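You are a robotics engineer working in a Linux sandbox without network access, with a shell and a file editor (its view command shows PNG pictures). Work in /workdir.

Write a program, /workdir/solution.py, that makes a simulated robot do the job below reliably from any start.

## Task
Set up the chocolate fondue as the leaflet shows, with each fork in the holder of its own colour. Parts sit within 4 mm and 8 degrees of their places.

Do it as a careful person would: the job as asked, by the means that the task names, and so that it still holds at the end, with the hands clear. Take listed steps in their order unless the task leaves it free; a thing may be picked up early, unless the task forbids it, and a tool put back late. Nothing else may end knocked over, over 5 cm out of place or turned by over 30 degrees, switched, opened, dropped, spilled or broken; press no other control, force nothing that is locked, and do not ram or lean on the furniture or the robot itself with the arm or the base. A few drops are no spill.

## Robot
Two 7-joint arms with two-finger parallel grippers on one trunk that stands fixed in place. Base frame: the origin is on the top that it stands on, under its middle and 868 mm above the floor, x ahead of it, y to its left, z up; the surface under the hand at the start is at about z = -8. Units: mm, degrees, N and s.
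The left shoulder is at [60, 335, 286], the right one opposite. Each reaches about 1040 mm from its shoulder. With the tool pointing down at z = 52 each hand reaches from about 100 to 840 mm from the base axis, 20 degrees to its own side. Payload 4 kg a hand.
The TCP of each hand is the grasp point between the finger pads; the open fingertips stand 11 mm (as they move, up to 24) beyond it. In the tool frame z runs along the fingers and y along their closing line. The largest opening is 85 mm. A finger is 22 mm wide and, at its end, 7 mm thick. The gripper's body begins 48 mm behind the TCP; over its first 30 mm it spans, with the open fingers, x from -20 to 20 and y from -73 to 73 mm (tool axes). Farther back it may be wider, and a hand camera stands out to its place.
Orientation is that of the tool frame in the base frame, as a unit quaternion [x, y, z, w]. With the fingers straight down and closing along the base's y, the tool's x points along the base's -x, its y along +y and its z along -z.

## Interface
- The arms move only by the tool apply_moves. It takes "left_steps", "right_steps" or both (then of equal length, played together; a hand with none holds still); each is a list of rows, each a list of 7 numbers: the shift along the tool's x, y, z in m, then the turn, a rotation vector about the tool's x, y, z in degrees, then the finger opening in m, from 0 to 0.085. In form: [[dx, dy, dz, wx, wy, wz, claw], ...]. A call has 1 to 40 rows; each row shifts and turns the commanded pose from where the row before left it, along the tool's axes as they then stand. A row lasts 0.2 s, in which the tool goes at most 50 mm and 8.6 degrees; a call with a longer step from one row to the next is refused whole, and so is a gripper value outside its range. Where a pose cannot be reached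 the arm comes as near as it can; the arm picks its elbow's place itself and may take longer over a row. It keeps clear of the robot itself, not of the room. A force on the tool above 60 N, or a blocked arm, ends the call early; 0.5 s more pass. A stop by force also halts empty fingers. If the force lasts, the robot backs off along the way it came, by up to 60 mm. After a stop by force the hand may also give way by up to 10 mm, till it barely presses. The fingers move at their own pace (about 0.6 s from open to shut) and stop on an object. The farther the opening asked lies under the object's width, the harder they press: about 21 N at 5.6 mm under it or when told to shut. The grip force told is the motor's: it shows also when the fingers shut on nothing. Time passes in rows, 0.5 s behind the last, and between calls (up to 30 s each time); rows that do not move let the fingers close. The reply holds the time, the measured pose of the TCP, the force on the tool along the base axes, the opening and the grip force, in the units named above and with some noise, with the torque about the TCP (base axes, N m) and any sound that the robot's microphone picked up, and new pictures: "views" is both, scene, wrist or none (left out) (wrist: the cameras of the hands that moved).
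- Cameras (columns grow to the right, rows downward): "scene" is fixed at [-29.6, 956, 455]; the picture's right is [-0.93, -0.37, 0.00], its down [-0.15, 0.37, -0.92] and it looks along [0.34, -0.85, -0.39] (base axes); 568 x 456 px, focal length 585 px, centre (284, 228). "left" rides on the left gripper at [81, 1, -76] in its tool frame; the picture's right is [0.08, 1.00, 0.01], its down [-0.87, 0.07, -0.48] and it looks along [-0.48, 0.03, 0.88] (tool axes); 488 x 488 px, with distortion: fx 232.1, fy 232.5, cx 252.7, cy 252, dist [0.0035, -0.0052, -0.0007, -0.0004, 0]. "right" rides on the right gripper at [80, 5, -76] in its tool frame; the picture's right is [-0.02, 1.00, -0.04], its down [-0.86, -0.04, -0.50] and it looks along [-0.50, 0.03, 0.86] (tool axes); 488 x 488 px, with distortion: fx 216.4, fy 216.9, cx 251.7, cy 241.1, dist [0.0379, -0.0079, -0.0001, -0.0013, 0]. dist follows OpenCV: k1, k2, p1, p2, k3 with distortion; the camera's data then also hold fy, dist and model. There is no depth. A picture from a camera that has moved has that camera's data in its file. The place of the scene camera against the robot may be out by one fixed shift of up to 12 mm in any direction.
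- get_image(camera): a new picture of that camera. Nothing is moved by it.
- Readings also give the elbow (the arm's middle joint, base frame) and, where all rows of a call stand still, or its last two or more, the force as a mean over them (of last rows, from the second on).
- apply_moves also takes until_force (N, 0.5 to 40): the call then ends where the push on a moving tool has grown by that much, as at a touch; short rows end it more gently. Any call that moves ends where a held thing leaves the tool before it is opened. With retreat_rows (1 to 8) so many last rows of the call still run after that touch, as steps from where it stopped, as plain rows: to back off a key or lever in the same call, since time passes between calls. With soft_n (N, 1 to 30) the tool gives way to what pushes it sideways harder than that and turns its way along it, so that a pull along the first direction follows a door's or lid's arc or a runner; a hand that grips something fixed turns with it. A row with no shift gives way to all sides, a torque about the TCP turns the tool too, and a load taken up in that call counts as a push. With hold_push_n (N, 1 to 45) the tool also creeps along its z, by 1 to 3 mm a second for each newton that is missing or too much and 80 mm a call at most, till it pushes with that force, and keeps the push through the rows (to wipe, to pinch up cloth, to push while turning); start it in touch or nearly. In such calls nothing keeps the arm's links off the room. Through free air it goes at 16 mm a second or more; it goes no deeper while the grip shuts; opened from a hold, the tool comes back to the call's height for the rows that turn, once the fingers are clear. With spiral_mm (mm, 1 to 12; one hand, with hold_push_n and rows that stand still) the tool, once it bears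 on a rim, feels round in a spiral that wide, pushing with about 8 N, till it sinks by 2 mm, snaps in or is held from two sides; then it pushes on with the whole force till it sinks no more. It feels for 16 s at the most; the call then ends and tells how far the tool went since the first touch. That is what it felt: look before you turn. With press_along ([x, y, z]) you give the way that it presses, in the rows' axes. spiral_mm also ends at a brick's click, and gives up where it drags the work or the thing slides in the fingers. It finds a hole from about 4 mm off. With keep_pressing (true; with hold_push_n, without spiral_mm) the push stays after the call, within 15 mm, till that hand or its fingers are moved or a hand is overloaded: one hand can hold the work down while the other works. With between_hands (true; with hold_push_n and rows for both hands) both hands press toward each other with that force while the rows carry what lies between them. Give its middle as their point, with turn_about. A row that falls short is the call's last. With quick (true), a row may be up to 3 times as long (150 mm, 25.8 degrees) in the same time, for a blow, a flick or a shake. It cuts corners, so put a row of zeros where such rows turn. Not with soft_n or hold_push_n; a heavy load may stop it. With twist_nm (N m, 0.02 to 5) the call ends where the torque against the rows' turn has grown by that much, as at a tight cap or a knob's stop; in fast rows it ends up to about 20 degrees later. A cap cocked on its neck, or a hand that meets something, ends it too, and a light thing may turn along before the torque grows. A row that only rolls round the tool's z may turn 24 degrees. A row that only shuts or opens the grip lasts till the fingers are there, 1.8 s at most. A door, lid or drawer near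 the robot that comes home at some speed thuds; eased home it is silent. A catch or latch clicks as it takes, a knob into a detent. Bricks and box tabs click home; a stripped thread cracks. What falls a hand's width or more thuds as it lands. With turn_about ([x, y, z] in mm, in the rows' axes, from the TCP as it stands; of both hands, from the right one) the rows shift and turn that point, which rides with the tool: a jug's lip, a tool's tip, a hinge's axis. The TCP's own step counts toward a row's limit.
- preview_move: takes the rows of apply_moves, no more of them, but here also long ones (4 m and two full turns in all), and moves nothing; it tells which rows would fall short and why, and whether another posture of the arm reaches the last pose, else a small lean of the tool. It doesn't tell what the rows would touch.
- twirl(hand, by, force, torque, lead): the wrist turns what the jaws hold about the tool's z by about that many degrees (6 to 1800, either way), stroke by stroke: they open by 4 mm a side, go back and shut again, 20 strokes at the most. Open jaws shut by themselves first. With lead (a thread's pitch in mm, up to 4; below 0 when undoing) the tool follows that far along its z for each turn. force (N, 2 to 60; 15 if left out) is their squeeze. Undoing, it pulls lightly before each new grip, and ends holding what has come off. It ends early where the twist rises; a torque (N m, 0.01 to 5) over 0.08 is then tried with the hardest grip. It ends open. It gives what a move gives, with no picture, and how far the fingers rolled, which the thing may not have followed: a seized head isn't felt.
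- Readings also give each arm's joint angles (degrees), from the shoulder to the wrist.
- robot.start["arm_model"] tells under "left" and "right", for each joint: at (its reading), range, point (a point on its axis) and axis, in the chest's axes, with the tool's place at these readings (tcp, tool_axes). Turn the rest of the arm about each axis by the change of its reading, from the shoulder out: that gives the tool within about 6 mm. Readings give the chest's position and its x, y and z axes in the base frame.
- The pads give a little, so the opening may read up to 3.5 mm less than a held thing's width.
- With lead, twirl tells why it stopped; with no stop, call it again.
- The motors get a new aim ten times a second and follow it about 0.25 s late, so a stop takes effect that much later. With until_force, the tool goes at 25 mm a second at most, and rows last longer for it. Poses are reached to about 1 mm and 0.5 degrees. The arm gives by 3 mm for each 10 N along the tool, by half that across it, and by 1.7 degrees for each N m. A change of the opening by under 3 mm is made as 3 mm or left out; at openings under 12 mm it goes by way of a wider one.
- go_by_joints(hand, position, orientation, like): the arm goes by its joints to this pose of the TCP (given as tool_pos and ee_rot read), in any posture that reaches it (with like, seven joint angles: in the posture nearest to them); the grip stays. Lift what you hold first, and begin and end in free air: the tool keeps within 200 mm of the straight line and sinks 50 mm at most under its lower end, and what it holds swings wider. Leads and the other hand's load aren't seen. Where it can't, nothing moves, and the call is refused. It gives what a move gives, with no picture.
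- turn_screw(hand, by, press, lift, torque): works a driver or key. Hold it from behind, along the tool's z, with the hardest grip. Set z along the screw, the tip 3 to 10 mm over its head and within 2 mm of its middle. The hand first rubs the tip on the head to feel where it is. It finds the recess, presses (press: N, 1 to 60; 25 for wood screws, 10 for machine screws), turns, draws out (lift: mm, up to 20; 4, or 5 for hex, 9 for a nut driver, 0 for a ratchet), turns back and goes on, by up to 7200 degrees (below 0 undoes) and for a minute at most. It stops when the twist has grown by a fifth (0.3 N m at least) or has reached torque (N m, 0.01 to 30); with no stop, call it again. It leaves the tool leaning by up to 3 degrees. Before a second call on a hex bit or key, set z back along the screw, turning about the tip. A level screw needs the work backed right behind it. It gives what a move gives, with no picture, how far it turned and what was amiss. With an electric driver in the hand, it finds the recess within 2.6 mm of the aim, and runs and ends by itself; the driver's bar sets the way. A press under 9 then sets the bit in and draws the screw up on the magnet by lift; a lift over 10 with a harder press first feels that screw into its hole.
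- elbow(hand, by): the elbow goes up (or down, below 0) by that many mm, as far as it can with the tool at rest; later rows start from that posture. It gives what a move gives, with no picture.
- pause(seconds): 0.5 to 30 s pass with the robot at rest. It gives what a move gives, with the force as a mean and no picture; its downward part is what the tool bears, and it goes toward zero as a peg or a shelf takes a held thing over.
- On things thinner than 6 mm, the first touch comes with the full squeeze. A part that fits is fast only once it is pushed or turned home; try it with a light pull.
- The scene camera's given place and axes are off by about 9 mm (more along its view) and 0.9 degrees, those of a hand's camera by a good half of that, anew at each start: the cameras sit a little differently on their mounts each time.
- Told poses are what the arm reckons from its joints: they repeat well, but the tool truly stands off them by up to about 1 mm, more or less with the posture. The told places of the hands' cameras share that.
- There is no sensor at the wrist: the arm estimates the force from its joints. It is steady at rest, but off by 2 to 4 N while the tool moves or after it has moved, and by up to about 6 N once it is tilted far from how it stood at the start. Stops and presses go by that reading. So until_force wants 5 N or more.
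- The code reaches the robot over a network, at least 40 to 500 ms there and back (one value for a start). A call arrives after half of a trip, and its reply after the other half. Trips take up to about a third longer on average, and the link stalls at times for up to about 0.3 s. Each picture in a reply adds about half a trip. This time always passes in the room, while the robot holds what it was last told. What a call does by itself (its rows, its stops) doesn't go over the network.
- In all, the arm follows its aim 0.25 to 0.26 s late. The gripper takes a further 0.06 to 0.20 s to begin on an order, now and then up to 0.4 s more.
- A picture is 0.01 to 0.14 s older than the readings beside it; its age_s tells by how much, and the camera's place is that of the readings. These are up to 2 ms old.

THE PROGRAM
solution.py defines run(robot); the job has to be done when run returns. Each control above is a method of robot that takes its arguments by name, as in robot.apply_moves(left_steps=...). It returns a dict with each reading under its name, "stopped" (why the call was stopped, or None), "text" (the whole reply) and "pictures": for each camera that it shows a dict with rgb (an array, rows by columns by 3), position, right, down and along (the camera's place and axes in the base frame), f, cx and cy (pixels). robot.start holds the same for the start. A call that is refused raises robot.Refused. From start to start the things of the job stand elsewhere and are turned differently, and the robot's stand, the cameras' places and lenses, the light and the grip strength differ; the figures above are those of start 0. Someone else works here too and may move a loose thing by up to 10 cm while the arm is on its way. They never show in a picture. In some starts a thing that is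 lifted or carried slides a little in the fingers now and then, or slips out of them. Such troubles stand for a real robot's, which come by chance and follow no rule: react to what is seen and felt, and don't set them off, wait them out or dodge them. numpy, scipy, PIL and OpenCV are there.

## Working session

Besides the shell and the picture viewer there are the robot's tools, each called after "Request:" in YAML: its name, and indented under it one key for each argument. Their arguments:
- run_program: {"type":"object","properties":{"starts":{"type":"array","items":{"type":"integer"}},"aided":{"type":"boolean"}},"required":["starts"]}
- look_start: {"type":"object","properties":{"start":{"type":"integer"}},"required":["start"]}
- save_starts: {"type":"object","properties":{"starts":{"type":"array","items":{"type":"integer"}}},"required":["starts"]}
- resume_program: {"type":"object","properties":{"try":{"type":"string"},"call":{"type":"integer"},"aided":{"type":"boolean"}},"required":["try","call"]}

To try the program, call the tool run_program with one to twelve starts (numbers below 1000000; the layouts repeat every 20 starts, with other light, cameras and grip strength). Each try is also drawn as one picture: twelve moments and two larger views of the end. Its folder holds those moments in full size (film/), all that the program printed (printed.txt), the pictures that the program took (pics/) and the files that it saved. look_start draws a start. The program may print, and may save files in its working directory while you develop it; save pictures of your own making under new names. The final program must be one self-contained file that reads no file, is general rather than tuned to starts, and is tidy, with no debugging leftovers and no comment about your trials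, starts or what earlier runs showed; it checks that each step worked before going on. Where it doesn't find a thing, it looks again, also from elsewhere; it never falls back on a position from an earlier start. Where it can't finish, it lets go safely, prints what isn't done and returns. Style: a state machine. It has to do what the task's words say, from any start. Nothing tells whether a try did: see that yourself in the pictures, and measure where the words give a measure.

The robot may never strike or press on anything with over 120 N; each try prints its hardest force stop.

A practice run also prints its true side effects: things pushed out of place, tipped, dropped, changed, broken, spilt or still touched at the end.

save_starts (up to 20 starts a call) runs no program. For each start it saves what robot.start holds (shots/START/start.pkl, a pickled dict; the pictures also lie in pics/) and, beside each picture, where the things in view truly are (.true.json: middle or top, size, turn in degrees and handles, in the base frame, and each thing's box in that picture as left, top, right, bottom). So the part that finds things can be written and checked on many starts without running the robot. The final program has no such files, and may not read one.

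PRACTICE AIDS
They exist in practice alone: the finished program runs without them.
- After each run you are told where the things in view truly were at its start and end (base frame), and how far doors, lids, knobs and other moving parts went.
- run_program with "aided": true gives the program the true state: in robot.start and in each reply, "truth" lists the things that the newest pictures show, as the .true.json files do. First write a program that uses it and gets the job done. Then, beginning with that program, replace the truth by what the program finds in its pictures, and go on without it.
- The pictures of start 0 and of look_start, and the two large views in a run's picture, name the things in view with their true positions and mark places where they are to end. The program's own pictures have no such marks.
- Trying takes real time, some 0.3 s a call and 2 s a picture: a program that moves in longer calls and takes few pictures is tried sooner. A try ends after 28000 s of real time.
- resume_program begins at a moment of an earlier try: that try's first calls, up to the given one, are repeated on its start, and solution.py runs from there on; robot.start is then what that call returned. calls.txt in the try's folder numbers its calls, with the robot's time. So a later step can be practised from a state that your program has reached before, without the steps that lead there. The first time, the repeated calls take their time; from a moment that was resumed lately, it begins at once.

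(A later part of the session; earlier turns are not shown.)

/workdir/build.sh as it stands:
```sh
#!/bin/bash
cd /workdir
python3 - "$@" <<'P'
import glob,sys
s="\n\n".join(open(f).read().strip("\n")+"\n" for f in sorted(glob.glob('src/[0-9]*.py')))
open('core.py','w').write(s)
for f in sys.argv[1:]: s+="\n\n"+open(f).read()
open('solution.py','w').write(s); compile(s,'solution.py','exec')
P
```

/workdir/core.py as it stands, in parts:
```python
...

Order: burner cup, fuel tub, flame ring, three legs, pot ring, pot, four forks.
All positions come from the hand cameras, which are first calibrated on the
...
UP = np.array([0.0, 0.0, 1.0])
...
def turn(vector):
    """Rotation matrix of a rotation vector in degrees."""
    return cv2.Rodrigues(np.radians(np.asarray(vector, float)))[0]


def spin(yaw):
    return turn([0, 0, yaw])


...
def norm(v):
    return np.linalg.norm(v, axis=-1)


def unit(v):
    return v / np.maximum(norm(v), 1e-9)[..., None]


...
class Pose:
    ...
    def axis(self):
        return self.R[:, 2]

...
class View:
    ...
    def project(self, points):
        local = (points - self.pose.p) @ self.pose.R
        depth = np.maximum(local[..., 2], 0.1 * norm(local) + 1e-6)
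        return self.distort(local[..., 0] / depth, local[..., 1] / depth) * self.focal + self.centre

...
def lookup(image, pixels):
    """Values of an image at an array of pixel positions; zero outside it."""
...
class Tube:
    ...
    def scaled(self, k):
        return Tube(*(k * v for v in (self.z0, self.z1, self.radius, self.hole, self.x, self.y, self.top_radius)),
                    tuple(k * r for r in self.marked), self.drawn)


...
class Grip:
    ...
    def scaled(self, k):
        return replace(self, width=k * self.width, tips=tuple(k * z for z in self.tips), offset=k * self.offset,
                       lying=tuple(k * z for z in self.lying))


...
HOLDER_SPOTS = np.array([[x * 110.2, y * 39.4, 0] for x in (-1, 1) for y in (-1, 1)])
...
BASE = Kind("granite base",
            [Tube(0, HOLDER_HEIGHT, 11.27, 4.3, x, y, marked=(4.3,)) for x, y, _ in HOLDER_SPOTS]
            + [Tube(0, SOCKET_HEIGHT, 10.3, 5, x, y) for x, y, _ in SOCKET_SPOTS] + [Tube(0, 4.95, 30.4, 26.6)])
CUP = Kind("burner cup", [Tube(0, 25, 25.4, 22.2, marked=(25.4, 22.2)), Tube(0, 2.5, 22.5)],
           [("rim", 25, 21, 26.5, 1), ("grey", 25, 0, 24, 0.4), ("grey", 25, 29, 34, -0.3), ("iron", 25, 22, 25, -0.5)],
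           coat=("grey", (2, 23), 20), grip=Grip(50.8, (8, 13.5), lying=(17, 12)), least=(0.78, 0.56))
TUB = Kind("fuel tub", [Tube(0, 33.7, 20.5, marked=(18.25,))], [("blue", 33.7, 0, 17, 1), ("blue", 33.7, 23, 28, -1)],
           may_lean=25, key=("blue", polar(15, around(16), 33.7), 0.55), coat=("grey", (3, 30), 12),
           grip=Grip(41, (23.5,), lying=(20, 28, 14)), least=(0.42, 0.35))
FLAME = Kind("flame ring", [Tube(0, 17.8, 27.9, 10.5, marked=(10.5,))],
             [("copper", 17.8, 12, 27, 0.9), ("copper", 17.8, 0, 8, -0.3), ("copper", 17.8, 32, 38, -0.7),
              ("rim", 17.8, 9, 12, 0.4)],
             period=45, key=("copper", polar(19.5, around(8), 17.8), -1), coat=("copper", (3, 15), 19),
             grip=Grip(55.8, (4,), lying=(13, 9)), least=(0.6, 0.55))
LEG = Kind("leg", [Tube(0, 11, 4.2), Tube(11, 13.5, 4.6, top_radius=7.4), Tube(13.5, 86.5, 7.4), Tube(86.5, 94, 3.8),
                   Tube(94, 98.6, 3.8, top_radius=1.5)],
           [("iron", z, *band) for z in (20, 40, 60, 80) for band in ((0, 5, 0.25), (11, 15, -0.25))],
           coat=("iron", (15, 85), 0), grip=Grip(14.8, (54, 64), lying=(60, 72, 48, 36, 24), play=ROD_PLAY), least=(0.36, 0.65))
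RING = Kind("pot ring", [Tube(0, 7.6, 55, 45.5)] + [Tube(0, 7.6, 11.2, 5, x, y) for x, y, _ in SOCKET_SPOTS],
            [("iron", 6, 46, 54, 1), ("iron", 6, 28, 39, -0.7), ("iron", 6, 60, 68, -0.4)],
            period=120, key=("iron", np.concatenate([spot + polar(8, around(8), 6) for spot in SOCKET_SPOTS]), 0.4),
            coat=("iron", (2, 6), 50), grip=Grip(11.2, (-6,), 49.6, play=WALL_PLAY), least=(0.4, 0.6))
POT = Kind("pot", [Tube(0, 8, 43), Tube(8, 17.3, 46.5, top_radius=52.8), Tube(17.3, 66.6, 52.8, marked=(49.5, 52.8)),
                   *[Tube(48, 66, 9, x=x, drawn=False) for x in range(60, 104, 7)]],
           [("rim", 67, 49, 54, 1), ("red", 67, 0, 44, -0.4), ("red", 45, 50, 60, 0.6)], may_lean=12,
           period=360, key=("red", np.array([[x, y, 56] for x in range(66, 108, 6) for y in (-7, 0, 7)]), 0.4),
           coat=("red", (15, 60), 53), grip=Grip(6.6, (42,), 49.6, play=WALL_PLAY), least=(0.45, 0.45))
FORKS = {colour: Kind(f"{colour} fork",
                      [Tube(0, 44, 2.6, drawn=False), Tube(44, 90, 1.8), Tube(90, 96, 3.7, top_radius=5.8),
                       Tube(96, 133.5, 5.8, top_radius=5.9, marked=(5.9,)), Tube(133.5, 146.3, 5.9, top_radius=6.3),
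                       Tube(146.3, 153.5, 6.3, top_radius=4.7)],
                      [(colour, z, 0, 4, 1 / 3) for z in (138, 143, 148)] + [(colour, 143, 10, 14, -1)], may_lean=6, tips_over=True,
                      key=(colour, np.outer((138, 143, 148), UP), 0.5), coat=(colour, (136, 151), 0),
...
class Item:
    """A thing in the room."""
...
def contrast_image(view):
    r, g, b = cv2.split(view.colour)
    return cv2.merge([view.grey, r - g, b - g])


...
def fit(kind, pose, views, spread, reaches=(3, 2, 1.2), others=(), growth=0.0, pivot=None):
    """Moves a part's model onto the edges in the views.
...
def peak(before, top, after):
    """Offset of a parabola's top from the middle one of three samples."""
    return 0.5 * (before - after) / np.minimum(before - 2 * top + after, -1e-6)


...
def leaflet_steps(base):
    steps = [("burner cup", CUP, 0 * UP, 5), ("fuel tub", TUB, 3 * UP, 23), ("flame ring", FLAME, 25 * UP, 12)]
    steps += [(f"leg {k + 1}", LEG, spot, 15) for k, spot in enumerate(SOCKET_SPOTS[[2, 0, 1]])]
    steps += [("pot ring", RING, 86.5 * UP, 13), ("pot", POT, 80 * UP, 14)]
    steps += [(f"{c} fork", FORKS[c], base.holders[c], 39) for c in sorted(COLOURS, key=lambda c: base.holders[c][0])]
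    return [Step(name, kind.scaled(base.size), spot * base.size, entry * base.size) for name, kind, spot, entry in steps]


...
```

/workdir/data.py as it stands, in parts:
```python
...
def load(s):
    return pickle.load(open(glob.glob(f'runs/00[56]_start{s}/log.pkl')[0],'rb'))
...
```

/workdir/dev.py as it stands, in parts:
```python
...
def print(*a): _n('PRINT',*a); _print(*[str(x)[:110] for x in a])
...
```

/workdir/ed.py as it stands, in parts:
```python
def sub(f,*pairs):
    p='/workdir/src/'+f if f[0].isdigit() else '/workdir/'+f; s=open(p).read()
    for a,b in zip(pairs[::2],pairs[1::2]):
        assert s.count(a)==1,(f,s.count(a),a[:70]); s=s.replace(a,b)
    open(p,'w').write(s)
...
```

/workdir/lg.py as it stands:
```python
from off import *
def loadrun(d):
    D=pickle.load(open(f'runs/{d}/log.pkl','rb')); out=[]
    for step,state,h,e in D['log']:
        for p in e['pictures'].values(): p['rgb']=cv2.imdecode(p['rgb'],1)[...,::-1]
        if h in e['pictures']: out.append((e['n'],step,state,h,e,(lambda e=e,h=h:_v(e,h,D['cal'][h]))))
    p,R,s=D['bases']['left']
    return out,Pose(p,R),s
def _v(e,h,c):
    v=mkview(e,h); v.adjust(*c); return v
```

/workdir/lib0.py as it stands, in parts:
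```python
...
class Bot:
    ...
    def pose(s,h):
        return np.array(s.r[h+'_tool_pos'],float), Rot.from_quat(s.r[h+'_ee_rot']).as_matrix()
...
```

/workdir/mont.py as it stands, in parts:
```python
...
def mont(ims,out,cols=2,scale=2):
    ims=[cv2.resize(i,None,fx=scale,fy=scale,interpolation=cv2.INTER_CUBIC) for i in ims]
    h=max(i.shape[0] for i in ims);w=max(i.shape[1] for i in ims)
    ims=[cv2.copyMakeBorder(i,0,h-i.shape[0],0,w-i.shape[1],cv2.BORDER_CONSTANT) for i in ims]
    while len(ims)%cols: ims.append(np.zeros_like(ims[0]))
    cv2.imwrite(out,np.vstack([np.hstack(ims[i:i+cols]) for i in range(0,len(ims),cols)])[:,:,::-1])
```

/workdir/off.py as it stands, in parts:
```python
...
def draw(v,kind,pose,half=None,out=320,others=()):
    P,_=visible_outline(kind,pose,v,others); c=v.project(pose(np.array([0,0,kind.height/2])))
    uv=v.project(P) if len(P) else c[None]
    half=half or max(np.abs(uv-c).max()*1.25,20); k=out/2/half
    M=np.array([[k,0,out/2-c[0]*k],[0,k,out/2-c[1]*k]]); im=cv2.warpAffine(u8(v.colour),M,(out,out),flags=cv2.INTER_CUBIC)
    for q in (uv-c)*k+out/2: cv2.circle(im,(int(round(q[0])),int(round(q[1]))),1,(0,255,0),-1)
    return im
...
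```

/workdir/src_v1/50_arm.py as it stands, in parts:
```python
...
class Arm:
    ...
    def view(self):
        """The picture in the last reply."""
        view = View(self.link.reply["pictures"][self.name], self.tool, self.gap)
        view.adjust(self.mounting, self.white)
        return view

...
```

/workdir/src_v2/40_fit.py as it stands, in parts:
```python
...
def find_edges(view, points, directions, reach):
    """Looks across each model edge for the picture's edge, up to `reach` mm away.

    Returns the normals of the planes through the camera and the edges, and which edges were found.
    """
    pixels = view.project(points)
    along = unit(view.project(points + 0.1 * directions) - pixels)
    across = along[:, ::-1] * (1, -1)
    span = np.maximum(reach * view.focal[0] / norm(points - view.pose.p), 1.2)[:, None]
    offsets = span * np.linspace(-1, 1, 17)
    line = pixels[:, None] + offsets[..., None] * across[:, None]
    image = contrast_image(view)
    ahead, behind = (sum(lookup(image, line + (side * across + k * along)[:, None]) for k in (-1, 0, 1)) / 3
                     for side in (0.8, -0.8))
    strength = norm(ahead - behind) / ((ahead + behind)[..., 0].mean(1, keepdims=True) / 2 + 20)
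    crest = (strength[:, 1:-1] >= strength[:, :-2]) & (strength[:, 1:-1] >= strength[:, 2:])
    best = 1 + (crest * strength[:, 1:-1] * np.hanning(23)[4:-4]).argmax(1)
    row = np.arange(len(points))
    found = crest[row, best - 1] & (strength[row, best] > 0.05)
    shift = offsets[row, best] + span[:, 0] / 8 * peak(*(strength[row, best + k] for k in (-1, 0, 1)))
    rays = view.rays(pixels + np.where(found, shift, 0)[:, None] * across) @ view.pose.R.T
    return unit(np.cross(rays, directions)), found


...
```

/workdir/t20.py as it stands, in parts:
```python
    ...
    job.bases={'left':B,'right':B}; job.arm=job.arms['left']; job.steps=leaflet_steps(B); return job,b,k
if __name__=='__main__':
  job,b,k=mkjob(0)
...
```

View /workdir/v/a.png

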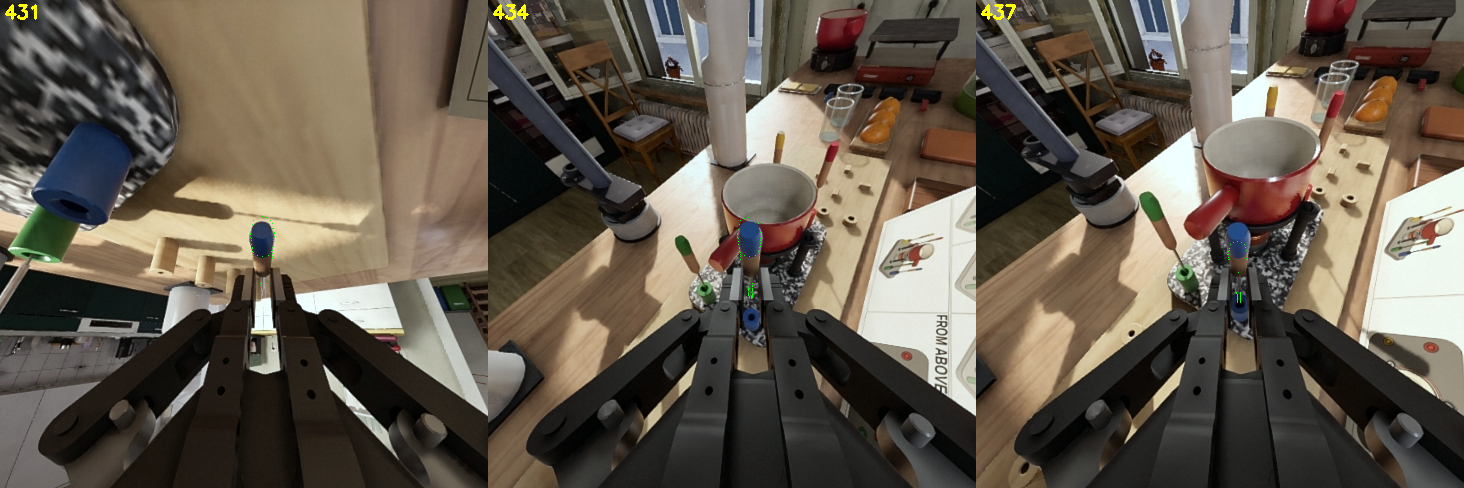

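```bash
cd /workdir && grep -n -B3 -A3 preview runs/017_start38/log.txt | cut -c1-250; echo; echo ==== 39; awk '/flame ring seat/,/leg 1 approach/' runs/017_start39/log.txt | sed 's/ j \[[^]]*\]//' | cut -c1-170 | head -40
```

```text
615-== red fork choose t=859.1
616-  #364 l ap 26 p [339.7 360.3 371.1] a [-165.2 -0.1 0.1] F [-1.6 -1.6 3.7] gap 70.7 j [-59 -5 -46 98 -4 86 -2]  
617-  #365 l go 0 p [339.7 360.4 369.5] a [-165.2 -0.1 0.1] F [-0.6 -0.2 1.3] gap 70.7 j [-23 -4 -15 99 -1 85 -6]  
618:  preview left hand would fall short: row 6 (row 6: joint 4 at its end (1 is at the shoulder); short by 22.0 mm and 0.0 degrees; another posture of the arm reaches the last pose)
619:  preview left hand would fall short: row 7 (row 7: joint 4 at its end (1 is at the shoulder); short by 34.0 mm and 0.0 degrees; another posture of the arm reaches the last pose)
620-  plan yellow fork left [-292 -20 0] held [68 -20 0] open 36 cost 15.2 place [237.1 74.6 24.7] lean 0.0 yaw 105.4
621-== yellow fork approach t=869.5
622-  #369 l ap 29 p [230.5 -394.7 210.0] a [-292.1 -20.2 0.1] F [-0.7 -0.4 -0.1] gap 70.7 j [59 62 -50 37 34 74 27]  

==== 39
== flame ring seat t=394.4
  #156 r ap 4 until p [272.2 53.5 92.7] a [-196.6 -29.5 -0.6] F [-1.1 1.1 0.0] gap 55.9  
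  #157 r ap 13 until p [272.7 53.5 76.2] a [-195.9 -29.3 0.1] F [0.0 0.8 1.0] gap 55.9 STOP stopped in row 12 (right hand): the force on the tool changed by as much as wa
  #158 r ap 4 until p [272.7 53.5 76.2] a [-195.9 -29.4 0.1] F [0.2 2.0 0.1] gap 55.9 STOP stopped in row 3 (right hand): the force on the tool changed by as much as was 
  #159 r ap 1 p [272.8 53.5 75.9] a [-195.9 -29.4 0.1] F [-0.6 1.9 0.4] gap 55.6  PIC
     TRUE flame ring [276.0, 52.0, 62.0] z [52.0, 71.0] tilt 1 yaw -87.0
   hold sup 0.89 n 66  d [0.7 0.2 -1.8] rot [-0.1 -0.0 -0.0] -> [276.7 52.2 51.5] lean 0.5 yaw -128.5
  part rel target [0.0 -0.3 2.7] lean 0.5 yaw 0.0
== flame ring release t=401.5
  #160 r ap 2 p [272.8 53.4 76.0] a [-195.9 -29.4 0.1] F [-0.5 1.8 1.0] gap 68.8  
  #161 r ap 10 until p [272.6 53.4 157.0] a [-195.9 -29.4 0.1] F [0.1 1.1 0.4] gap 68.8  
== flame ring verify t=407.0
  #162 r ap 2 p [272.6 53.3 156.8] a [-195.9 -29.4 0.1] F [0.0 1.2 0.2] gap 68.8  
  #163 r ap 1 p [272.6 53.3 156.8] a [-195.9 -29.4 0.1] F [0.2 1.2 0.1] gap 68.8  PIC
     TRUE flame ring [276.0, 52.0, 59.0] z [50.0, 68.0] tilt 0 yaw -88.0
   base seen ('[-0.02 -0.06 -0.05]', 0.03)
   confirm flame ring v1 sup 0.95 n 73 d [-0.6 0.7 0.4] -> [276.4 52.6 49.4] lean 0.5 yaw -128.5 mid [276.4 52.5 58.3]
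== flame ring choose t=408.8
  plan leg 1 right [-255 -0 0] held [105 0 0] open 39 cost 8.8 place [252.4 -4.4 23.8] lean 0.0 yaw 6.5
== leg 1 approach t=408.8
```

```bash
cd /workdir && awk '/DROP leg/,/pot ring approach/' runs/017_start39/log.txt | sed 's/ j \[[^]]*\]//; s/STOP stopped in row.*/STOP/' | grep -v "^  #.*gap [0-9.]* *\(PIC\)\?$\|^==.*\(choose\|recover\)" | cut -c1-180 | head -64
```

```text
DROP leg 3 3 8
PRINT leg 3: test drop
== leg 3 search t=528.2
   fallen leg 0.68@[272 133 31][-0.14 -0.99 0.08] 0.68@[270 118 34][-0.14 -0.99 -0.01] 0.68@[270 122 32][0.14 0.98 -0.10] 0.66@[272 133 31][0.15 0.98 -0.11]
   INSPECT leg mid [272.2 133.1 31.2] lean 86
   standing leg 0.68 [278.1 166.6 -6.5] lean 1.5 yaw 0.0
   fallen leg 0.72@[268 106 73][-0.13 -0.36 -0.92] 0.65@[269 105 73][0.12 0.34 0.93] 0.63@[268 104 70][-0.12 -0.33 -0.93] 0.67@[269 105 72][0.11 0.35 0.93]
   INSPECTED ('[279.4 166.4 43.1]', np.float64(1.5), '[0.03 -0.01 1.00]')
  loose pot ring [308.0 348.3 17.8] lean 0.1 yaw -36.6
  loose pot [385.0 -236.9 4.9] lean 0.5 yaw 129.2
  loose red fork [252.2 -210.7 5.7] lean 0.2 yaw 0.1
  loose yellow fork [265.4 -328.5 5.7] lean 0.0 yaw 0.1
  loose green fork [245.2 -151.2 5.7] lean 0.1 yaw 0.0
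  loose blue fork [258.5 -269.4 5.6] lean 0.1 yaw 0.1
  loose leg [278.1 166.6 -6.5] lean 1.5 yaw 0.0
  plan leg 3 right [0 -1 0] held [0 0 0] open 39 cost 10.4 place [240.4 101.3 23.8] lean 0.0 yaw -83.5
== leg 3 approach t=579.6
   confirm pot ring v1 sup 0.92 n 170 d [0.4 0.4 -0.4] -> [308.5 348.7 17.4] lean 0.4 yaw -36.6 mid [308.5 348.7 21.2]
== leg 3 grasp t=596.4
PRINT leg 3: the fingers shut to 0.0 mm
== leg 3 search t=606.0
   fallen leg 0.70@[270 118 33][-0.15 -0.99 0.01] 0.68@[270 120 33][-0.15 -0.99 0.02] 0.66@[270 122 36][0.15 0.95 -0.27] 0.67@[270 120 33][-0.15 -0.99 -0.00]
   INSPECT leg mid [269.8 118.4 33.2] lean 89
   standing leg 0.70 [352.4 41.2 -6.5] lean 0.5 yaw 0.0
   fallen leg 0.71@[270 121 35][0.14 0.99 0.05] 0.69@[268 120 45][-0.18 -0.89 -0.42] 0.69@[268 119 46][0.18 0.92 0.35] 0.69@[270 120 35][0.15 0.98 0.16]
   INSPECTED ('[352.6 41.5 43.1]', np.float64(0.5), '[0.00 0.01 1.00]')
  loose pot ring [308.0 348.3 17.8] lean 0.1 yaw -36.6
  loose pot [385.0 -236.9 4.9] lean 0.5 yaw 129.2
  loose red fork [252.2 -210.7 5.7] lean 0.2 yaw 0.1
  loose yellow fork [265.4 -328.5 5.7] lean 0.0 yaw 0.1
  loose green fork [245.2 -151.2 5.7] lean 0.1 yaw 0.0
  loose blue fork [258.5 -269.4 5.6] lean 0.1 yaw 0.1
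  loose leg [352.4 41.2 -6.5] lean 0.5 yaw 0.0
  plan leg 3 right [-45 -25 -1] held [-45 -25 0] open 39 cost 13.8 place [240.4 101.3 23.8] lean 0.0 yaw -8.5
== leg 3 approach t=655.6
     TRUE iron leg [338.0, 59.0, 73.0] z [24.0, 123.0] tilt 0 yaw -142.0
     TRUE iron leg [338.0, 59.0, 73.0] z [24.0, 123.0] tilt 0 yaw -142.0
== leg 3 grasp t=673.7
PRINT leg 3: the fingers shut to 0.0 mm
== leg 3 search t=683.1
   fallen leg 0.70@[270 122 32][-0.16 -0.99 0.06] 0.69@[272 133 32][-0.15 -0.99 0.06] 0.69@[272 121 36][-0.20 -0.98 -0.07] 0.68@[272 133 32][0.15 0.99 -0.05]
   INSPECT leg mid [270.4 122.1 31.8] lean 87
   fallen leg 0.68@[270 121 35][0.14 0.99 0.02] 0.64@[270 121 35][-0.14 -0.99 0.01] 0.63@[269 103 73][0.09 0.31 0.95] 0.62@[268 120 44][0.19 0.93 0.32]
   INSPECTED ('[270.0 121.3 34.7]', np.float64(88.6), '[0.14 0.99 0.02]')
  loose pot ring [308.0 348.3 17.8] lean 0.1 yaw -36.6
  loose pot [385.0 -236.9 4.9] lean 0.5 yaw 129.2
  loose red fork [252.2 -210.7 5.7] lean 0.2 yaw 0.1
  loose yellow fork [265.4 -328.5 5.7] lean 0.0 yaw 0.1
  loose green fork [245.2 -151.2 5.7] lean 0.1 yaw 0.0
  loose blue fork [258.5 -269.4 5.6] lean 0.1 yaw 0.1
  loose leg [262.8 72.2 33.5] lean 88.6 yaw 81.7
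  plan leg 3 right [-98 29 0] held [-180 -60 0] open 22 cost 72.7 place [240.4 101.3 23.8] lean 0.0 yaw -8.5
== leg 3 approach t=729.0
     TRUE iron leg [270.0, 122.0, 32.0] z [21.0, 44.0] tilt 88 yaw 171.0
     TRUE iron leg [270.0, 122.0, 32.0] z [21.0, 44.0] tilt 88 yaw 171.0
== leg 3 grasp t=743.7
     TRUE iron leg [270.0, 122.0, 32.0] z [21.0, 44.0] tilt 88 yaw 170.0
   hold sup 0.94 n 32  d [0.0 0.0 0.6] rot [-0.0 -0.0 0.0] -> [262.9 71.9 33.0] lean 88.6 yaw 81.4
== leg 3 lift t=750.8
     TRUE iron leg [270.0, 122.0, 82.0] z [71.0, 94.0] tilt 88 yaw 171.0
   hold sup 0.69 n 32  d [0.0 0.0 0.6] rot [-0.0 -0.0 0.0] -> [262.6 72.3 83.2] lean 88.6 yaw 81.4
== leg 3 carry t=755.0
     TRUE iron leg [242.0, 100.0, 114.0] z [64.0, 165.0] tilt 177 yaw 108.0
   hold sup 0.82 n 33  d [-0.0 -0.0 -0.3] rot [-0.0 -0.0 -0.0] -> [239.8 101.5 64.1] lean 0.2 yaw -8.2
```

```bash
cd /workdir && cat > lf.sh <<'E'
#!/bin/bash
# lf.sh RUN FROM TO : condensed log between two patterns
awk "/$2/{on=1} on{print} on&&/$3/{exit}" /workdir/runs/$1/log.txt | sed 's/ j \[[^]]*\]//; s/STOP stopped in row.*/STOP/; s/np.float64//' | grep -v "^  #.*gap [0-9.]* *\(PIC\)\?$\|^==.*\(choose\|recover\|release\|grasp\|lift\)\|^  loose\|base seen (" | cut -c1-170
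E
chmod +x lf.sh; ./lf.sh 017_start37 "pot seat" "fork approach" | head; ./lf.sh 017_start37 " audit" "finish" | tail -12; grep "base seen" runs/017_start37/log.txt | awk '{printf "%s ", $3 $4 $6}' | tr -d "('[" | cut -c1-900; echo; ./lf.sh 017_start33 "DROP green" "verify" | cut -c1-150 | head -40
```

```text
== pot seat t=697.5
  #300 l ap 14 until p [244.6 91.3 167.9] a [-278.8 0.0 -0.6] F [-0.9 0.6 -0.9] gap 5.3 STOP
  #301 l ap 4 until p [244.6 91.0 167.7] a [-278.8 0.0 -0.5] F [0.1 -0.6 -1.2] gap 5.3 STOP
     TRUE chocolate pot [291.0, 58.0, 136.0] z [103.0, 169.0] tilt 0 yaw -95.0
   hold sup 0.61 n 114  d [1.2 -0.9 -0.6] rot [0.1 1.2 -0.1] -> [294.2 82.3 103.0] lean 1.2 yaw -91.2
  part rel target [2.0 0.4 1.1] lean 1.2 yaw -0.0
== pot verify t=711.1
     TRUE chocolate pot [291.0, 58.0, 136.0] z [103.0, 168.0] tilt 0 yaw -95.0
   confirm pot v1 sup 0.90 n 189 d [0.7 -1.0 -0.9] -> [293.0 84.0 101.0] lean 0.2 yaw -91.2 mid [293.1 84.1 133.7]
  plan red fork left [-278 -0 -0] held [82 0 0] open 36 cost 8.5 place [333.4 192.2 23.4] lean 0.0 yaw -46.3
     TRUE blue dipping fork [325.0, -21.0, 138.0] z [63.0, 212.0] tilt 1 yaw 38.0
   hold sup 0.77 n 39  d [-0.0 -0.4 -0.2] rot [0.1 -0.0 -0.0] -> [329.2 -22.8 60.6] lean 0.3 yaw -1.2
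  #628 l ap 26 until p [331.4 -24.4 192.7] a [-203.7 -0.1 -0.1] F [-0.3 0.8 1.7] gap 11.9 STOP
     TRUE blue dipping fork [328.0, -22.0, 99.0] z [24.0, 174.0] tilt 0 yaw 36.0
   hold sup 0.68 n 41  d [-0.0 -0.1 -0.4] rot [0.0 -0.0 -0.0] -> [331.3 -24.4 22.3] lean 0.2 yaw -1.2
  part rel target [1.4 -0.5 -0.9] lean 0.2 yaw 0.1
== blue fork centre t=1430.0
== blue fork verify t=1438.3
     TRUE blue dipping fork [326.0, -24.0, 99.0] z [24.0, 174.0] tilt 2 yaw 36.0
   confirm blue fork v1 sup 0.90 n 99 d [0.0 -0.3 0.0] -> [328.6 -24.4 23.4] lean 1.7 yaw -1.3 mid [326.7 -25.5 98.7]
==  audit t=1440.9
==  finish t=1440.9
-0.000.040.0) 0.260.020.01) -0.070.160.0) -0.100.21-0.01) 0.560.07-0.01) 0.940.00-0.01) 0.690.170.01) 0.740.090.03) 0.54-0.880.02) 0.98-0.970.02) 0.96-0.430.14) 1.48-0.770.13) 0.730.05-0.01) 0.690.190.0) 1.55-0.680.09) 1.75-1.000.09) 1.24-0.670.02) 1.69-0.84-0.0) 0.890.490.01) 1.490.45-0.03) 1.820.550.01) 0.48-1.540.16) 0.31-1.590.14) 1.120.11-0.01) 1.19-0.08-0.01) 1.72-1.030.04) 1.880.300.09) 1.070.650.07) 0.690.820.07) 0.670.640.02) 2.120.340.08) 1.330.25-0.01) 1.050.23-0.0) 1.82-0.520.04) 2.090.590.1) 2.011.790.13) 1.112.100.14) 1.840.20-0.02) 0.32-1.590.14) 2.00-0.550.08) 2.160.560.08) 1.410.640.05) 0.851.360.09) 0.40-0.29-0.06) 1.16-1.400.0) 1.28-0.390.04) 0.960.410.04) 0.941.190.08) 0.490.39-0.01) 1.190.070.05) 1.310.260.06) 

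DROP green fork 4 15
PRINT green fork: test drop
== green fork search t=852.6
   confirm blue fork v6 sup 0.88 n 428 d [-0.1 0.1 0.1] -> [259.3 -232.2 7.2] lean 0.2 yaw 0.1 mid [259.5 -232.2 82.0]
   fallen green fork 0.69@[200 -51 17][-0.77 0.60 -0.23] 0.66@[200 -54 11][-0.76 0.64 -0.13] 0.66@[202 -52 11][-0.80 0.60 -0.09] 0.62@[190 -51 33][-0.
   INSPECT green fork mid [200.3 -51.3 16.8] lean 103
     TRUE green dipping fork [201.0, -51.0, 10.0] z [-7.0, 28.0] tilt 97 yaw -140.0
     TRUE green dipping fork [201.0, -51.0, 10.0] z [-7.0, 28.0] tilt 97 yaw -140.0
     TRUE green dipping fork [201.0, -51.0, 10.0] z [-7.0, 28.0] tilt 97 yaw -140.0
     TRUE green dipping fork [201.0, -51.0, 10.0] z [-7.0, 28.0] tilt 97 yaw -140.0
   fallen green fork 0.73@[199 -49 16][-0.75 0.61 -0.24] 0.74@[199 -50 11][-0.76 0.62 -0.18] 0.77@[200 -50 7][-0.77 0.63 -0.12] 0.69@[199 -49 20][-0.7
   INSPECTED ('[198.7 -49.3 16.1]', (104.0), '[-0.75 0.61 -0.24]')
  plan green fork right [-39 44 -0] held [-180 -60 0] open 36 cost 58.4 place [267.0 -32.5 25.3] lean 0.0 yaw -28.0
== green fork approach t=910.0
     TRUE green dipping fork [201.0, -51.0, 10.0] z [-7.0, 28.0] tilt 97 yaw -140.0
   confirm blue fork v1 sup 0.82 n 67 d [-0.6 -0.5 0.0] -> [258.9 -232.8 7.2] lean 0.4 yaw 0.1 mid [259.1 -232.3 81.9]
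     TRUE green dipping fork [201.0, -51.0, 10.0] z [-7.0, 28.0] tilt 97 yaw -140.0
     TRUE green dipping fork [201.0, -51.0, 10.0] z [-7.0, 28.0] tilt 96 yaw -140.0
   hold sup 0.56 n 45  d [-0.0 0.4 -0.0] rot [-0.1 0.0 -0.0] -> [254.9 -95.2 34.3] lean 104.0 yaw 140.8
     TRUE green dipping fork [201.0, -51.0, 60.0] z [43.0, 77.0] tilt 96 yaw -140.0
   hold sup 0.52 n 46  d [-0.0 0.3 -0.1] rot [-0.1 0.0 -0.0] -> [254.9 -95.4 83.6] lean 103.9 yaw 140.8
== green fork carry t=941.9
     TRUE green dipping fork [273.0, -35.0, 161.0] z [86.0, 236.0] tilt 8 yaw 122.0
   hold sup 0.67 n 39 SLID d [-5.2 0.1 2.9] rot [-0.0 0.0 -0.0] -> [267.9 -32.5 81.2] lean 0.3 yaw -27.9
   base seen None
== green fork seat t=955.0
     TRUE green dipping fork [274.0, -35.0, 99.0] z [24.0, 174.0] tilt 9 yaw 121.0
   hold sup 0.81 n 21 SLID d [-31.3 0.3 17.3] rot [-0.0 -0.0 -0.0] -> [267.5 -31.8 -16.7] lean 0.2 yaw -28.0
  part rel target [0.1 0.9 -42.0] lean 0.2 yaw -0.0
== green fork centre t=963.7
     TEXT heard: thud
== green fork verify t=972.3
```

```bash
cd /workdir && cat > t22.py <<'E'
"""edge support: present vs absent parts in verify views"""
from lg import *
import core,sys,os
K={'burner cup':CUP,'fuel tub':TUB,'flame ring':FLAME,'leg':LEG,'pot ring':RING,'pot':POT,**{k.name:k for k in FORKS.values()}}
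if not os.path.exists('/tmp/ver.pkl'):
    out=[]
    for d in '016_start10 016_start11 017_start23 017_start32 017_start33 017_start35 017_start36 017_start37 017_start38 017_start39'.split():
        L,b,s=loadrun(d); seen=set()
        for n,step,state,h,e,mk in L:
            if state=='verify' and step not in seen: seen.add(step); v=mk(); v.rgb=v.rgb[...,:1].astype(np.uint8); out.append((d,n,step,v,b,s))
    pickle.dump(out,open('/tmp/ver.pkl','wb'))
D=pickle.load(open('/tmp/ver.pkl','rb'))
def bench():
    R={}; rng=np.random.default_rng(0)
    for d,n,step,v,b,s in D:
        class B: size=s; holders=dict(red=HOLDER_SPOTS[1],yellow=HOLDER_SPOTS[0],green=HOLDER_SPOTS[2],blue=HOLDER_SPOTS[3])
        S=leaflet_steps(B); i=[x.name for x in S].index(step); oth=[Item(BASE.scaled(s),b)]+[Item(x.kind,b@Pose(x.spot)) for x in S[:i]]
        f=fit(S[i].kind,b@Pose(S[i].spot),[v],(2,2,2,2,2,3),others=oth); nm=step.split()[-1] if 'fork' in step else S[i].kind.name
        R.setdefault('+'+nm,[]).append(f.support); oth.append(Item(S[i].kind,f.pose))
        if i<11:
            f=fit(S[i+1].kind,b@Pose(S[i+1].spot),[v],(2,2,2,2,2,3),others=oth); nm='fork' if i>6 else S[i+1].kind.name
            if f.count>=30: R.setdefault('-'+nm,[]).append(f.support)
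        if i<4:
            for _ in range(4):
                f=fit(LEG.scaled(s),b@Pose(np.r_[rng.uniform(-50,50),rng.uniform(-40,40),7],spin(rng.uniform(0,360))@turn([0,90,0])),[v],(2,2,2,2,2,3),others=oth)
                if f.count>=30: R.setdefault('-lying',[]).append(f.support)
    print('  '.join(f"{k}:{np.median(R[k]):.2f}/{(np.percentile(R[k],10) if k[0]=='+' else max(R[k])):.2f}" for k in sorted(R,key=lambda k:k[1:]+k[0])),flush=True)
def make(tol,off=1.8,L=3):
  def find_edges(view, points, directions, reach):
    pixels = view.project(points)
    along = unit(view.project(points + 0.1 * directions) - pixels)
    across = along[:, ::-1] * (1, -1)
    span = np.maximum(reach * view.focal[0] / norm(points - view.pose.p), 1.2)[:, None]
    offsets = span * np.linspace(-1, 1, 17)
    line = pixels[:, None] + offsets[..., None] * across[:, None]
    image = contrast_image(view)
    ahead, behind = (sum(lookup(image, line + (side * across + k * along)[:, None]) for k in (-1, 0, 1)) / 3
                     for side in (0.8, -0.8))
    strength = norm(ahead - behind) / ((ahead + behind)[..., 0].mean(1, keepdims=True) / 2 + 20)
    rough=[]
    for side in (off,-off):
        g=np.array([lookup(view.grey, line + (side * across + k * along)[:, None]) for k in np.linspace(-L,L,5)])
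        rough.append(g.std(0)/(g.mean(0)+20))
    strength=strength*(np.minimum(*rough)<tol) if 0 else strength
    plain=(np.minimum(*rough)<tol)[:,1:-1]
    crest = (strength[:, 1:-1] >= strength[:, :-2]) & (strength[:, 1:-1] >= strength[:, 2:]) & plain
    best = 1 + (crest * strength[:, 1:-1] * np.hanning(23)[4:-4]).argmax(1)
    row = np.arange(len(points))
    found = crest[row, best - 1] & (strength[row, best] > 0.05)
    shift = offsets[row, best] + span[:, 0] / 8 * peak(*(strength[row, best + k] for k in (-1, 0, 1)))
    rays = view.rays(pixels + np.where(found, shift, 0)[:, None] * across) @ view.pose.R.T
    return unit(np.cross(rays, directions)), found
  return find_edges
if __name__=='__main__':
    bench()
    for a in ((.1,),(.06,),(.1,1.8,4.5),(.15,1.8,4.5)):
        print(a); core.find_edges=make(*a); bench()
E
time python3 t22.py
```

```text
+burner cup:0.89/0.81  +flame ring:0.93/0.89  -flame ring:0.50/0.58  +fork:0.48/0.31  -fork:0.29/0.72  +fuel tub:0.93/0.80  -fuel tub:0.55/0.66  +leg:0.87/0.78  -leg:0.48/0.76  -lying:0.56/0.73  +pot ring:0.91/0.89  -pot ring:0.52/0.65  +pot:0.87/0.69  -pot:0.40/0.51
(0.1,)
+burner cup:0.88/0.75  +flame ring:0.88/0.82  -flame ring:0.32/0.41  +fork:0.27/0.16  -fork:0.17/0.57  +fuel tub:0.85/0.78  -fuel tub:0.44/0.67  +leg:0.76/0.69  -leg:0.21/0.34  -lying:0.22/0.52  +pot ring:0.88/0.85  -pot ring:0.25/0.35  +pot:0.82/0.66  -pot:0.31/0.41
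(0.06,)
+burner cup:0.79/0.64  +flame ring:0.85/0.71  -flame ring:0.19/0.26  +fork:0.17/0.10  -fork:0.13/0.35  +fuel tub:0.83/0.72  -fuel tub:0.41/0.57  +leg:0.63/0.48  -leg:0.12/0.25  -lying:0.11/0.30  +pot ring:0.83/0.79  -pot ring:0.15/0.18  +pot:0.74/0.61  -pot:0.31/0.35
(0.1, 1.8, 4.5)
+burner cup:0.80/0.65  +flame ring:0.85/0.80  -flame ring:0.21/0.28  +fork:0.19/0.10  -fork:0.15/0.60  +fuel tub:0.82/0.67  -fuel tub:0.46/0.61  +leg:0.62/0.48  -leg:0.13/0.32  -lying:0.12/0.40  +pot ring:0.85/0.79  -pot ring:0.16/0.23  +pot:0.77/0.64  -pot:0.27/0.39
(0.15, 1.8, 4.5)
+burner cup:0.87/0.78  +flame ring:0.90/0.81  -flame ring:0.28/0.37  +fork:0.27/0.20  -fork:0.18/0.63  +fuel tub:0.83/0.78  -fuel tub:0.48/0.63  +leg:0.75/0.64  -leg:0.20/0.45  -lying:0.24/0.56  +pot ring:0.88/0.84  -pot ring:0.27/0.34  +pot:0.81/0.66  -pot:0.33/0.44
real	0m41.583s
user	0m30.643s
sys	0m10.893s
```

```bash
cd /workdir && cat ed.py && python3 - <<'E'
from ed import *
sub('40_fit.py','''    crest = (strength[:, 1:-1] >= strength[:, :-2]) & (strength[:, 1:-1] >= strength[:, 2:])
''','''    flanks = np.array([[lookup(view.grey, line + (side * across + k * along)[:, None]) for k in np.linspace(-3, 3, 5)]
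                       for side in (1.8, -1.8)])
    plain = (flanks.std(1) < 0.1 * (flanks.mean(1) + 20)).any(0)
    crest = (strength[:, 1:-1] >= strength[:, :-2]) & (strength[:, 1:-1] >= strength[:, 2:]) & plain[:, 1:-1]
''','''    Returns the normals of the planes''','''    An edge must be plain on one side, which those of the granite's speckles are not.
    Returns the normals of the planes''')
E
./build.sh dev.py; cat > t23.py <<'E'
"""leg flip discrimination in logged inspect views"""
from lg import *
import sys
ims=[]
for d in sys.argv[1:]:
    L,b,s=loadrun(d); K=LEG.scaled(s); groups=[]; last=-9
    for n,step,state,h,e,mk in L:
        if state=='inspect' and 'leg' in step:
            if n-last>2: groups.append([])
            groups[-1].append((e,mk)); last=n
    for g in groups:
        T=[t for e,_ in g for t in e['truth'] if t['name']=='iron leg' and t['tilt']>20]
        if not T: continue
        t=T[0]; V=[mk() for _,mk in g]; best=[]
        for sgn in (0,1):
            tl=t['tilt'] if sgn==0 else 180-t['tilt']
            for hd in range(0,360,6):
                R=spin(hd)@turn([0,tl,0]); P=Pose(np.array(t['centre'])-R[:,2]*K.height/2,R); best.append((fit(K,P,V[:2],(2,2,2,3,3,0),(3,)).support,hd,sgn,P))
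        P=max(best,key=lambda x:x[0])[3]; up=Pose(K.height*UP,turn([0,180,0]))
        F=[fit(K,q,V,(3,3,3,3,3,0),(4,3,2,1.2,1.2)) for q in (P,P@up)]
        print(d,g[0][0]['n'],t['centre'],t['tilt'],*[f'{f.support:.2f}/{f.count} lean {f.pose.lean:.0f} ax {f.pose.axis.round(2)}' for f in F])
        if len(ims)<12: ims+=[draw(V[i],K,F[j].pose,out=400) for i,j in((0,0),(0,1))]
mont(ims,'v/a.png',4,1)
E
python3 t23.py 017_start39 017_start35 017_start33
```

```text
def sub(f,*pairs):
    p='/workdir/src/'+f if f[0].isdigit() else '/workdir/'+f; s=open(p).read()
    for a,b in zip(pairs[::2],pairs[1::2]):
        assert s.count(a)==1,(f,s.count(a),a[:70]); s=s.replace(a,b)
    open(p,'w').write(s)
def between(f,a,b,new):
    p='/workdir/src/'+f; s=open(p).read(); i=s.index(a); j=s.index(b,i) if b else len(s)
    open(p,'w').write(s[:i]+new+s[j:])
017_start39 234 [270.0, 122.0, 32.0] 88 0.55/393 lean 91 ax [ 0.14  0.99 -0.02] 0.53/356 lean 87 ax [-0.13 -0.99  0.04]
017_start39 264 [270.0, 122.0, 32.0] 88 0.51/376 lean 91 ax [ 0.14  0.99 -0.01] 0.53/361 lean 87 ax [-0.15 -0.99  0.05]
017_start39 294 [270.0, 122.0, 32.0] 88 0.52/371 lean 92 ax [-0.14 -0.99 -0.03] 0.52/393 lean 86 ax [0.15 0.99 0.06]
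017_start39 323 [241.0, 101.0, 77.0] 180 0.84/85 lean 0 ax [ 0.01 -0.    1.  ] 0.75/96 lean 180 ax [-0. -0. -1.]
017_start39 355 [241.0, 101.0, 77.0] 180 0.78/85 lean 0 ax [-0.    0.01  1.  ] 0.77/94 lean 180 ax [-0. -0. -1.]
```

View /workdir/v/a.png

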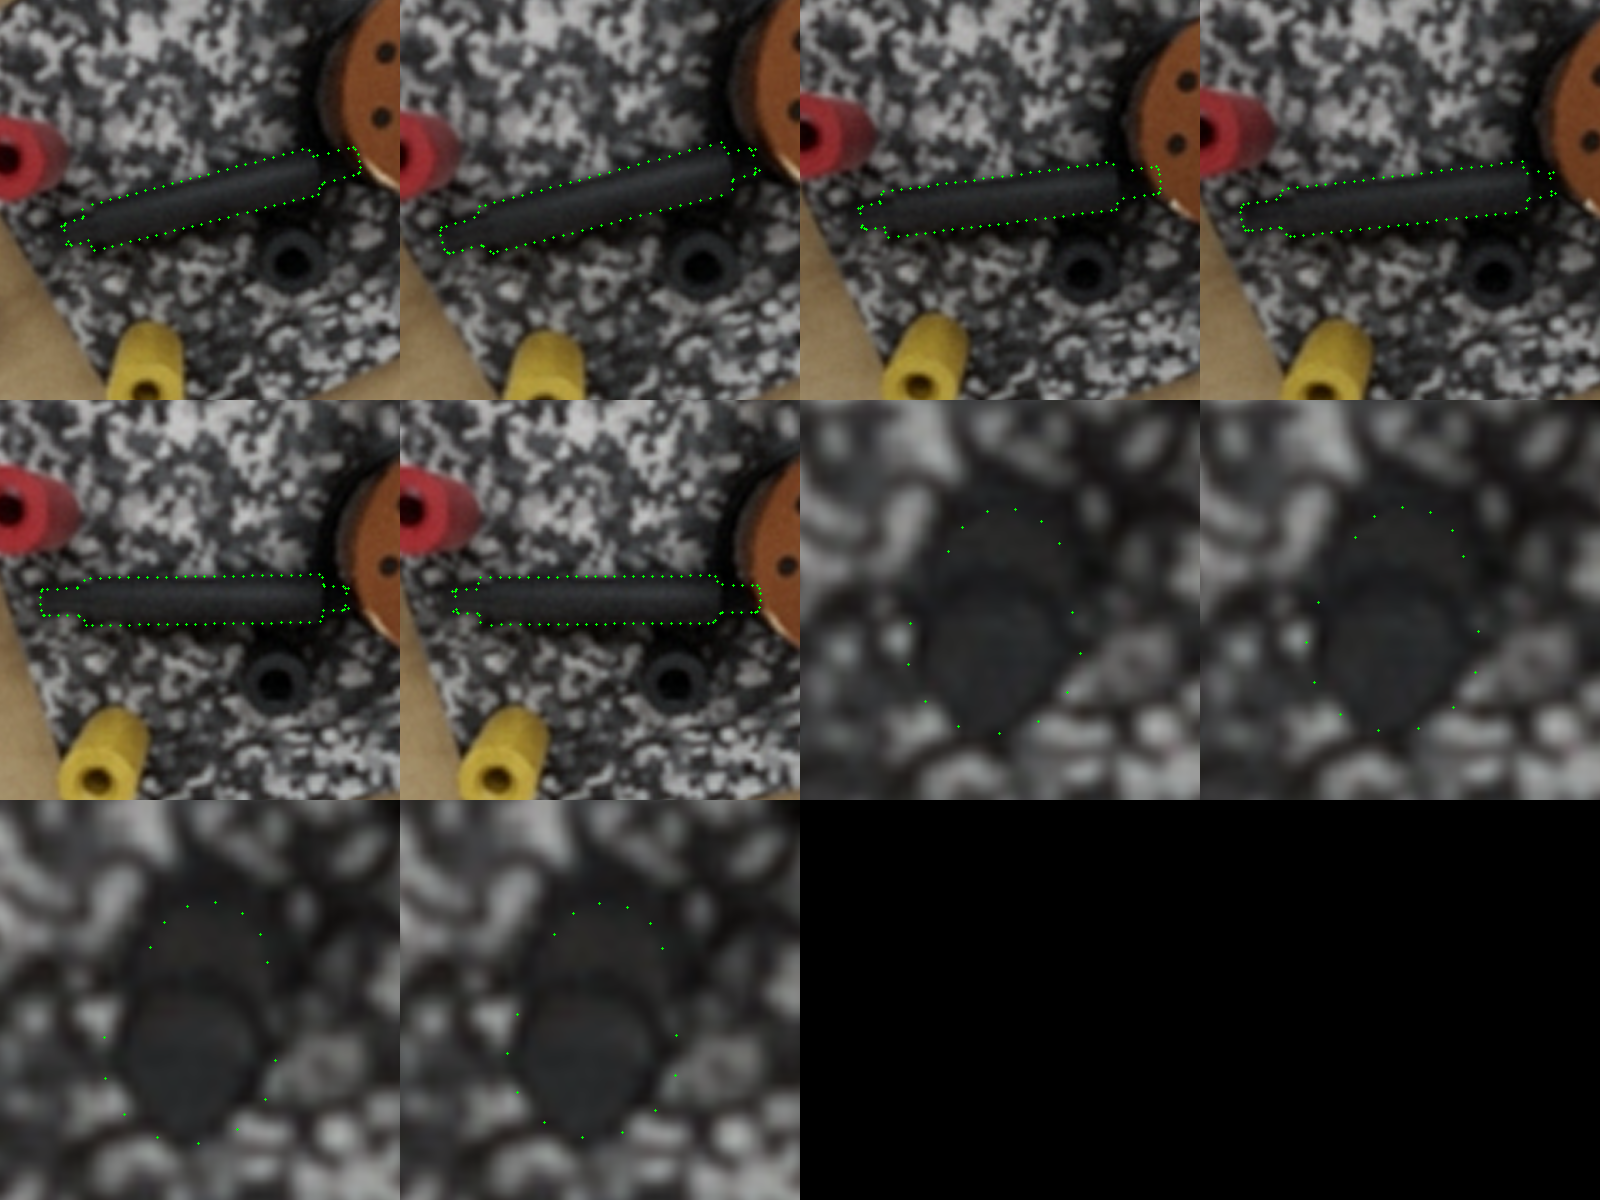

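```bash
cd /workdir && for f in runs/0{09,10,11,12,13,14,16,17}_*/log.txt; do awk -v f=$f '/^==/{st=$0} /left the tool/&&/STOP/{print f, st; print "   prev:", prev; print "   this:", $0} /^  #/{prev=$0}' $f; done | sed 's/ j \[[^]]*\]//; s/F \[[^]]*\]//' | cut -c1-130; cat t6.py | cut -c1-200
```

```text
runs/011_start0/log.txt == pot ring lift t=532.3
   prev:   #229 r ap 1 p [348.0 338.0 34.6] a [-144.9 -9.9 -0.2]  gap 10.8  PIC
   this:   #230 r ap 8 p [348.0 337.9 68.6] a [-145.0 -10.0 -0.2]  gap 0.0 STOP stopped in row 5 (right hand): the held thing left
runs/011_start2/log.txt == burner cup lift t=196.7
   prev:   #76 r ap 1 p [216.7 315.3 32.1] a [-224.6 -6.4 1.4]  gap 49.8  PIC
   this:   #77 r ap 8 p [216.4 314.4 81.4] a [-224.6 -6.4 1.4]  gap 9.5 STOP stopped in row 8 (right hand): the held thing left th
runs/011_start2/log.txt == leg 3 lift t=513.6
   prev:   #221 l ap 8 p [268.9 306.1 131.3] a [-187.9 10.4 -0.2]  gap 12.5  
   this:   #222 l ap 1 p [268.8 306.1 131.1] a [-187.9 10.4 -0.2]  gap 0.0 STOP stopped in row 1 (left hand): the held thing left 
runs/011_start2/log.txt == leg 3 carry t=565.6
   prev:   #247 l ap 1 p [267.8 306.3 131.0] a [-187.5 10.1 -0.0]  gap 14.4  PIC
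   this:   #248 l ap 19 p [264.8 250.2 161.9] a [-222.6 10.4 -0.4]  gap 0.0 STOP stopped in row 8 (left hand): the held thing left
runs/014_start1/log.txt == pot ring carry t=534.8
   prev:   #241 r ap 1 p [330.1 327.3 82.1] a [-164.9 -10.2 0.2]  gap 10.8  PIC
   this:   #242 r ap 27 p [325.2 304.6 161.1] a [-149.5 -10.5 -0.0]  gap 0.0 STOP stopped in row 6 (right hand): the held thing le
runs/017_start35/log.txt == burner cup carry t=190.3
   prev:   #78 r ap 1 p [202.7 257.7 82.9] a [-75.3 0.5 0.4]  gap 47.6  PIC
   this:   #79 r ap 18 p [249.8 164.7 190.9] a [-96.1 -0.6 -0.0]  gap 15.6 STOP stopped in row 9 (right hand): the held thing left
from off import *
import time,sys
KINDS=[(CUP,'cup','left'),(TUB,'fuel','left'),(FLAME,'flame','left'),(LEG,'leg','left'),(RING,'pot ring','left'),(POT,'chocolate pot','right')]+[(FORKS[c],c+' dip','right') for c in COLOURS]
VV={(s,h):cviews(s,h,['zone']) for s in range(20) for h in('left','right')}
out=pickle.load(open('fits.pkl','rb')) if os.path.exists('fits.pkl') else {}
for kind,name,h in [KINDS[int(i)] for i in sys.argv[1]]:
  print(kind.name); o=[]; t0=time.time()
  for s in range(20):
    b,k=BASES[s,h]; V=VV[s,h]; K=kind.scaled(k); zb=b.p[2]-18.2*k+(11.6*k if kind is RING else 0)
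    n=3 if kind is LEG else 1
    C=candidates(K,V,[320,b.p[1]+(300 if h=='left' else -300),zb],(200,200),n+1)
    F=[settle(K,p,V) for sc,p in C]; out[s,name]=F[:n]
    TT=[t for t in tr(s,name) if 'centre' in t]; e=[]
    for f in F[:n]:
        c=f.pose(K.height/2*UP); t=min(TT,key=lambda t:norm(c-t['centre'])); d=c-(potc(t) if kind is POT else t['centre'])
        e.append((f.support,norm(d[:2]) if kind is not RING else 0,d[2],f.pose.lean-t['tilt'],wrap(f.pose.yaw-t['yaw'],kind.period) if kind.period else 0))
    e=np.array(e); w=e[np.abs(e).argmax(0),range(5)]
    o.append(f"{s}:{e[:,0].min():.2f}/{F[n].support:.2f}({w[1]:.1f},{w[2]:.1f},{w[3]:.0f}"+(f",{w[4]:.0f})" if kind.period else ")"))
  print(' '.join(o),round(time.time()-t0))
pickle.dump(out,open('fits.pkl','wb'))
```

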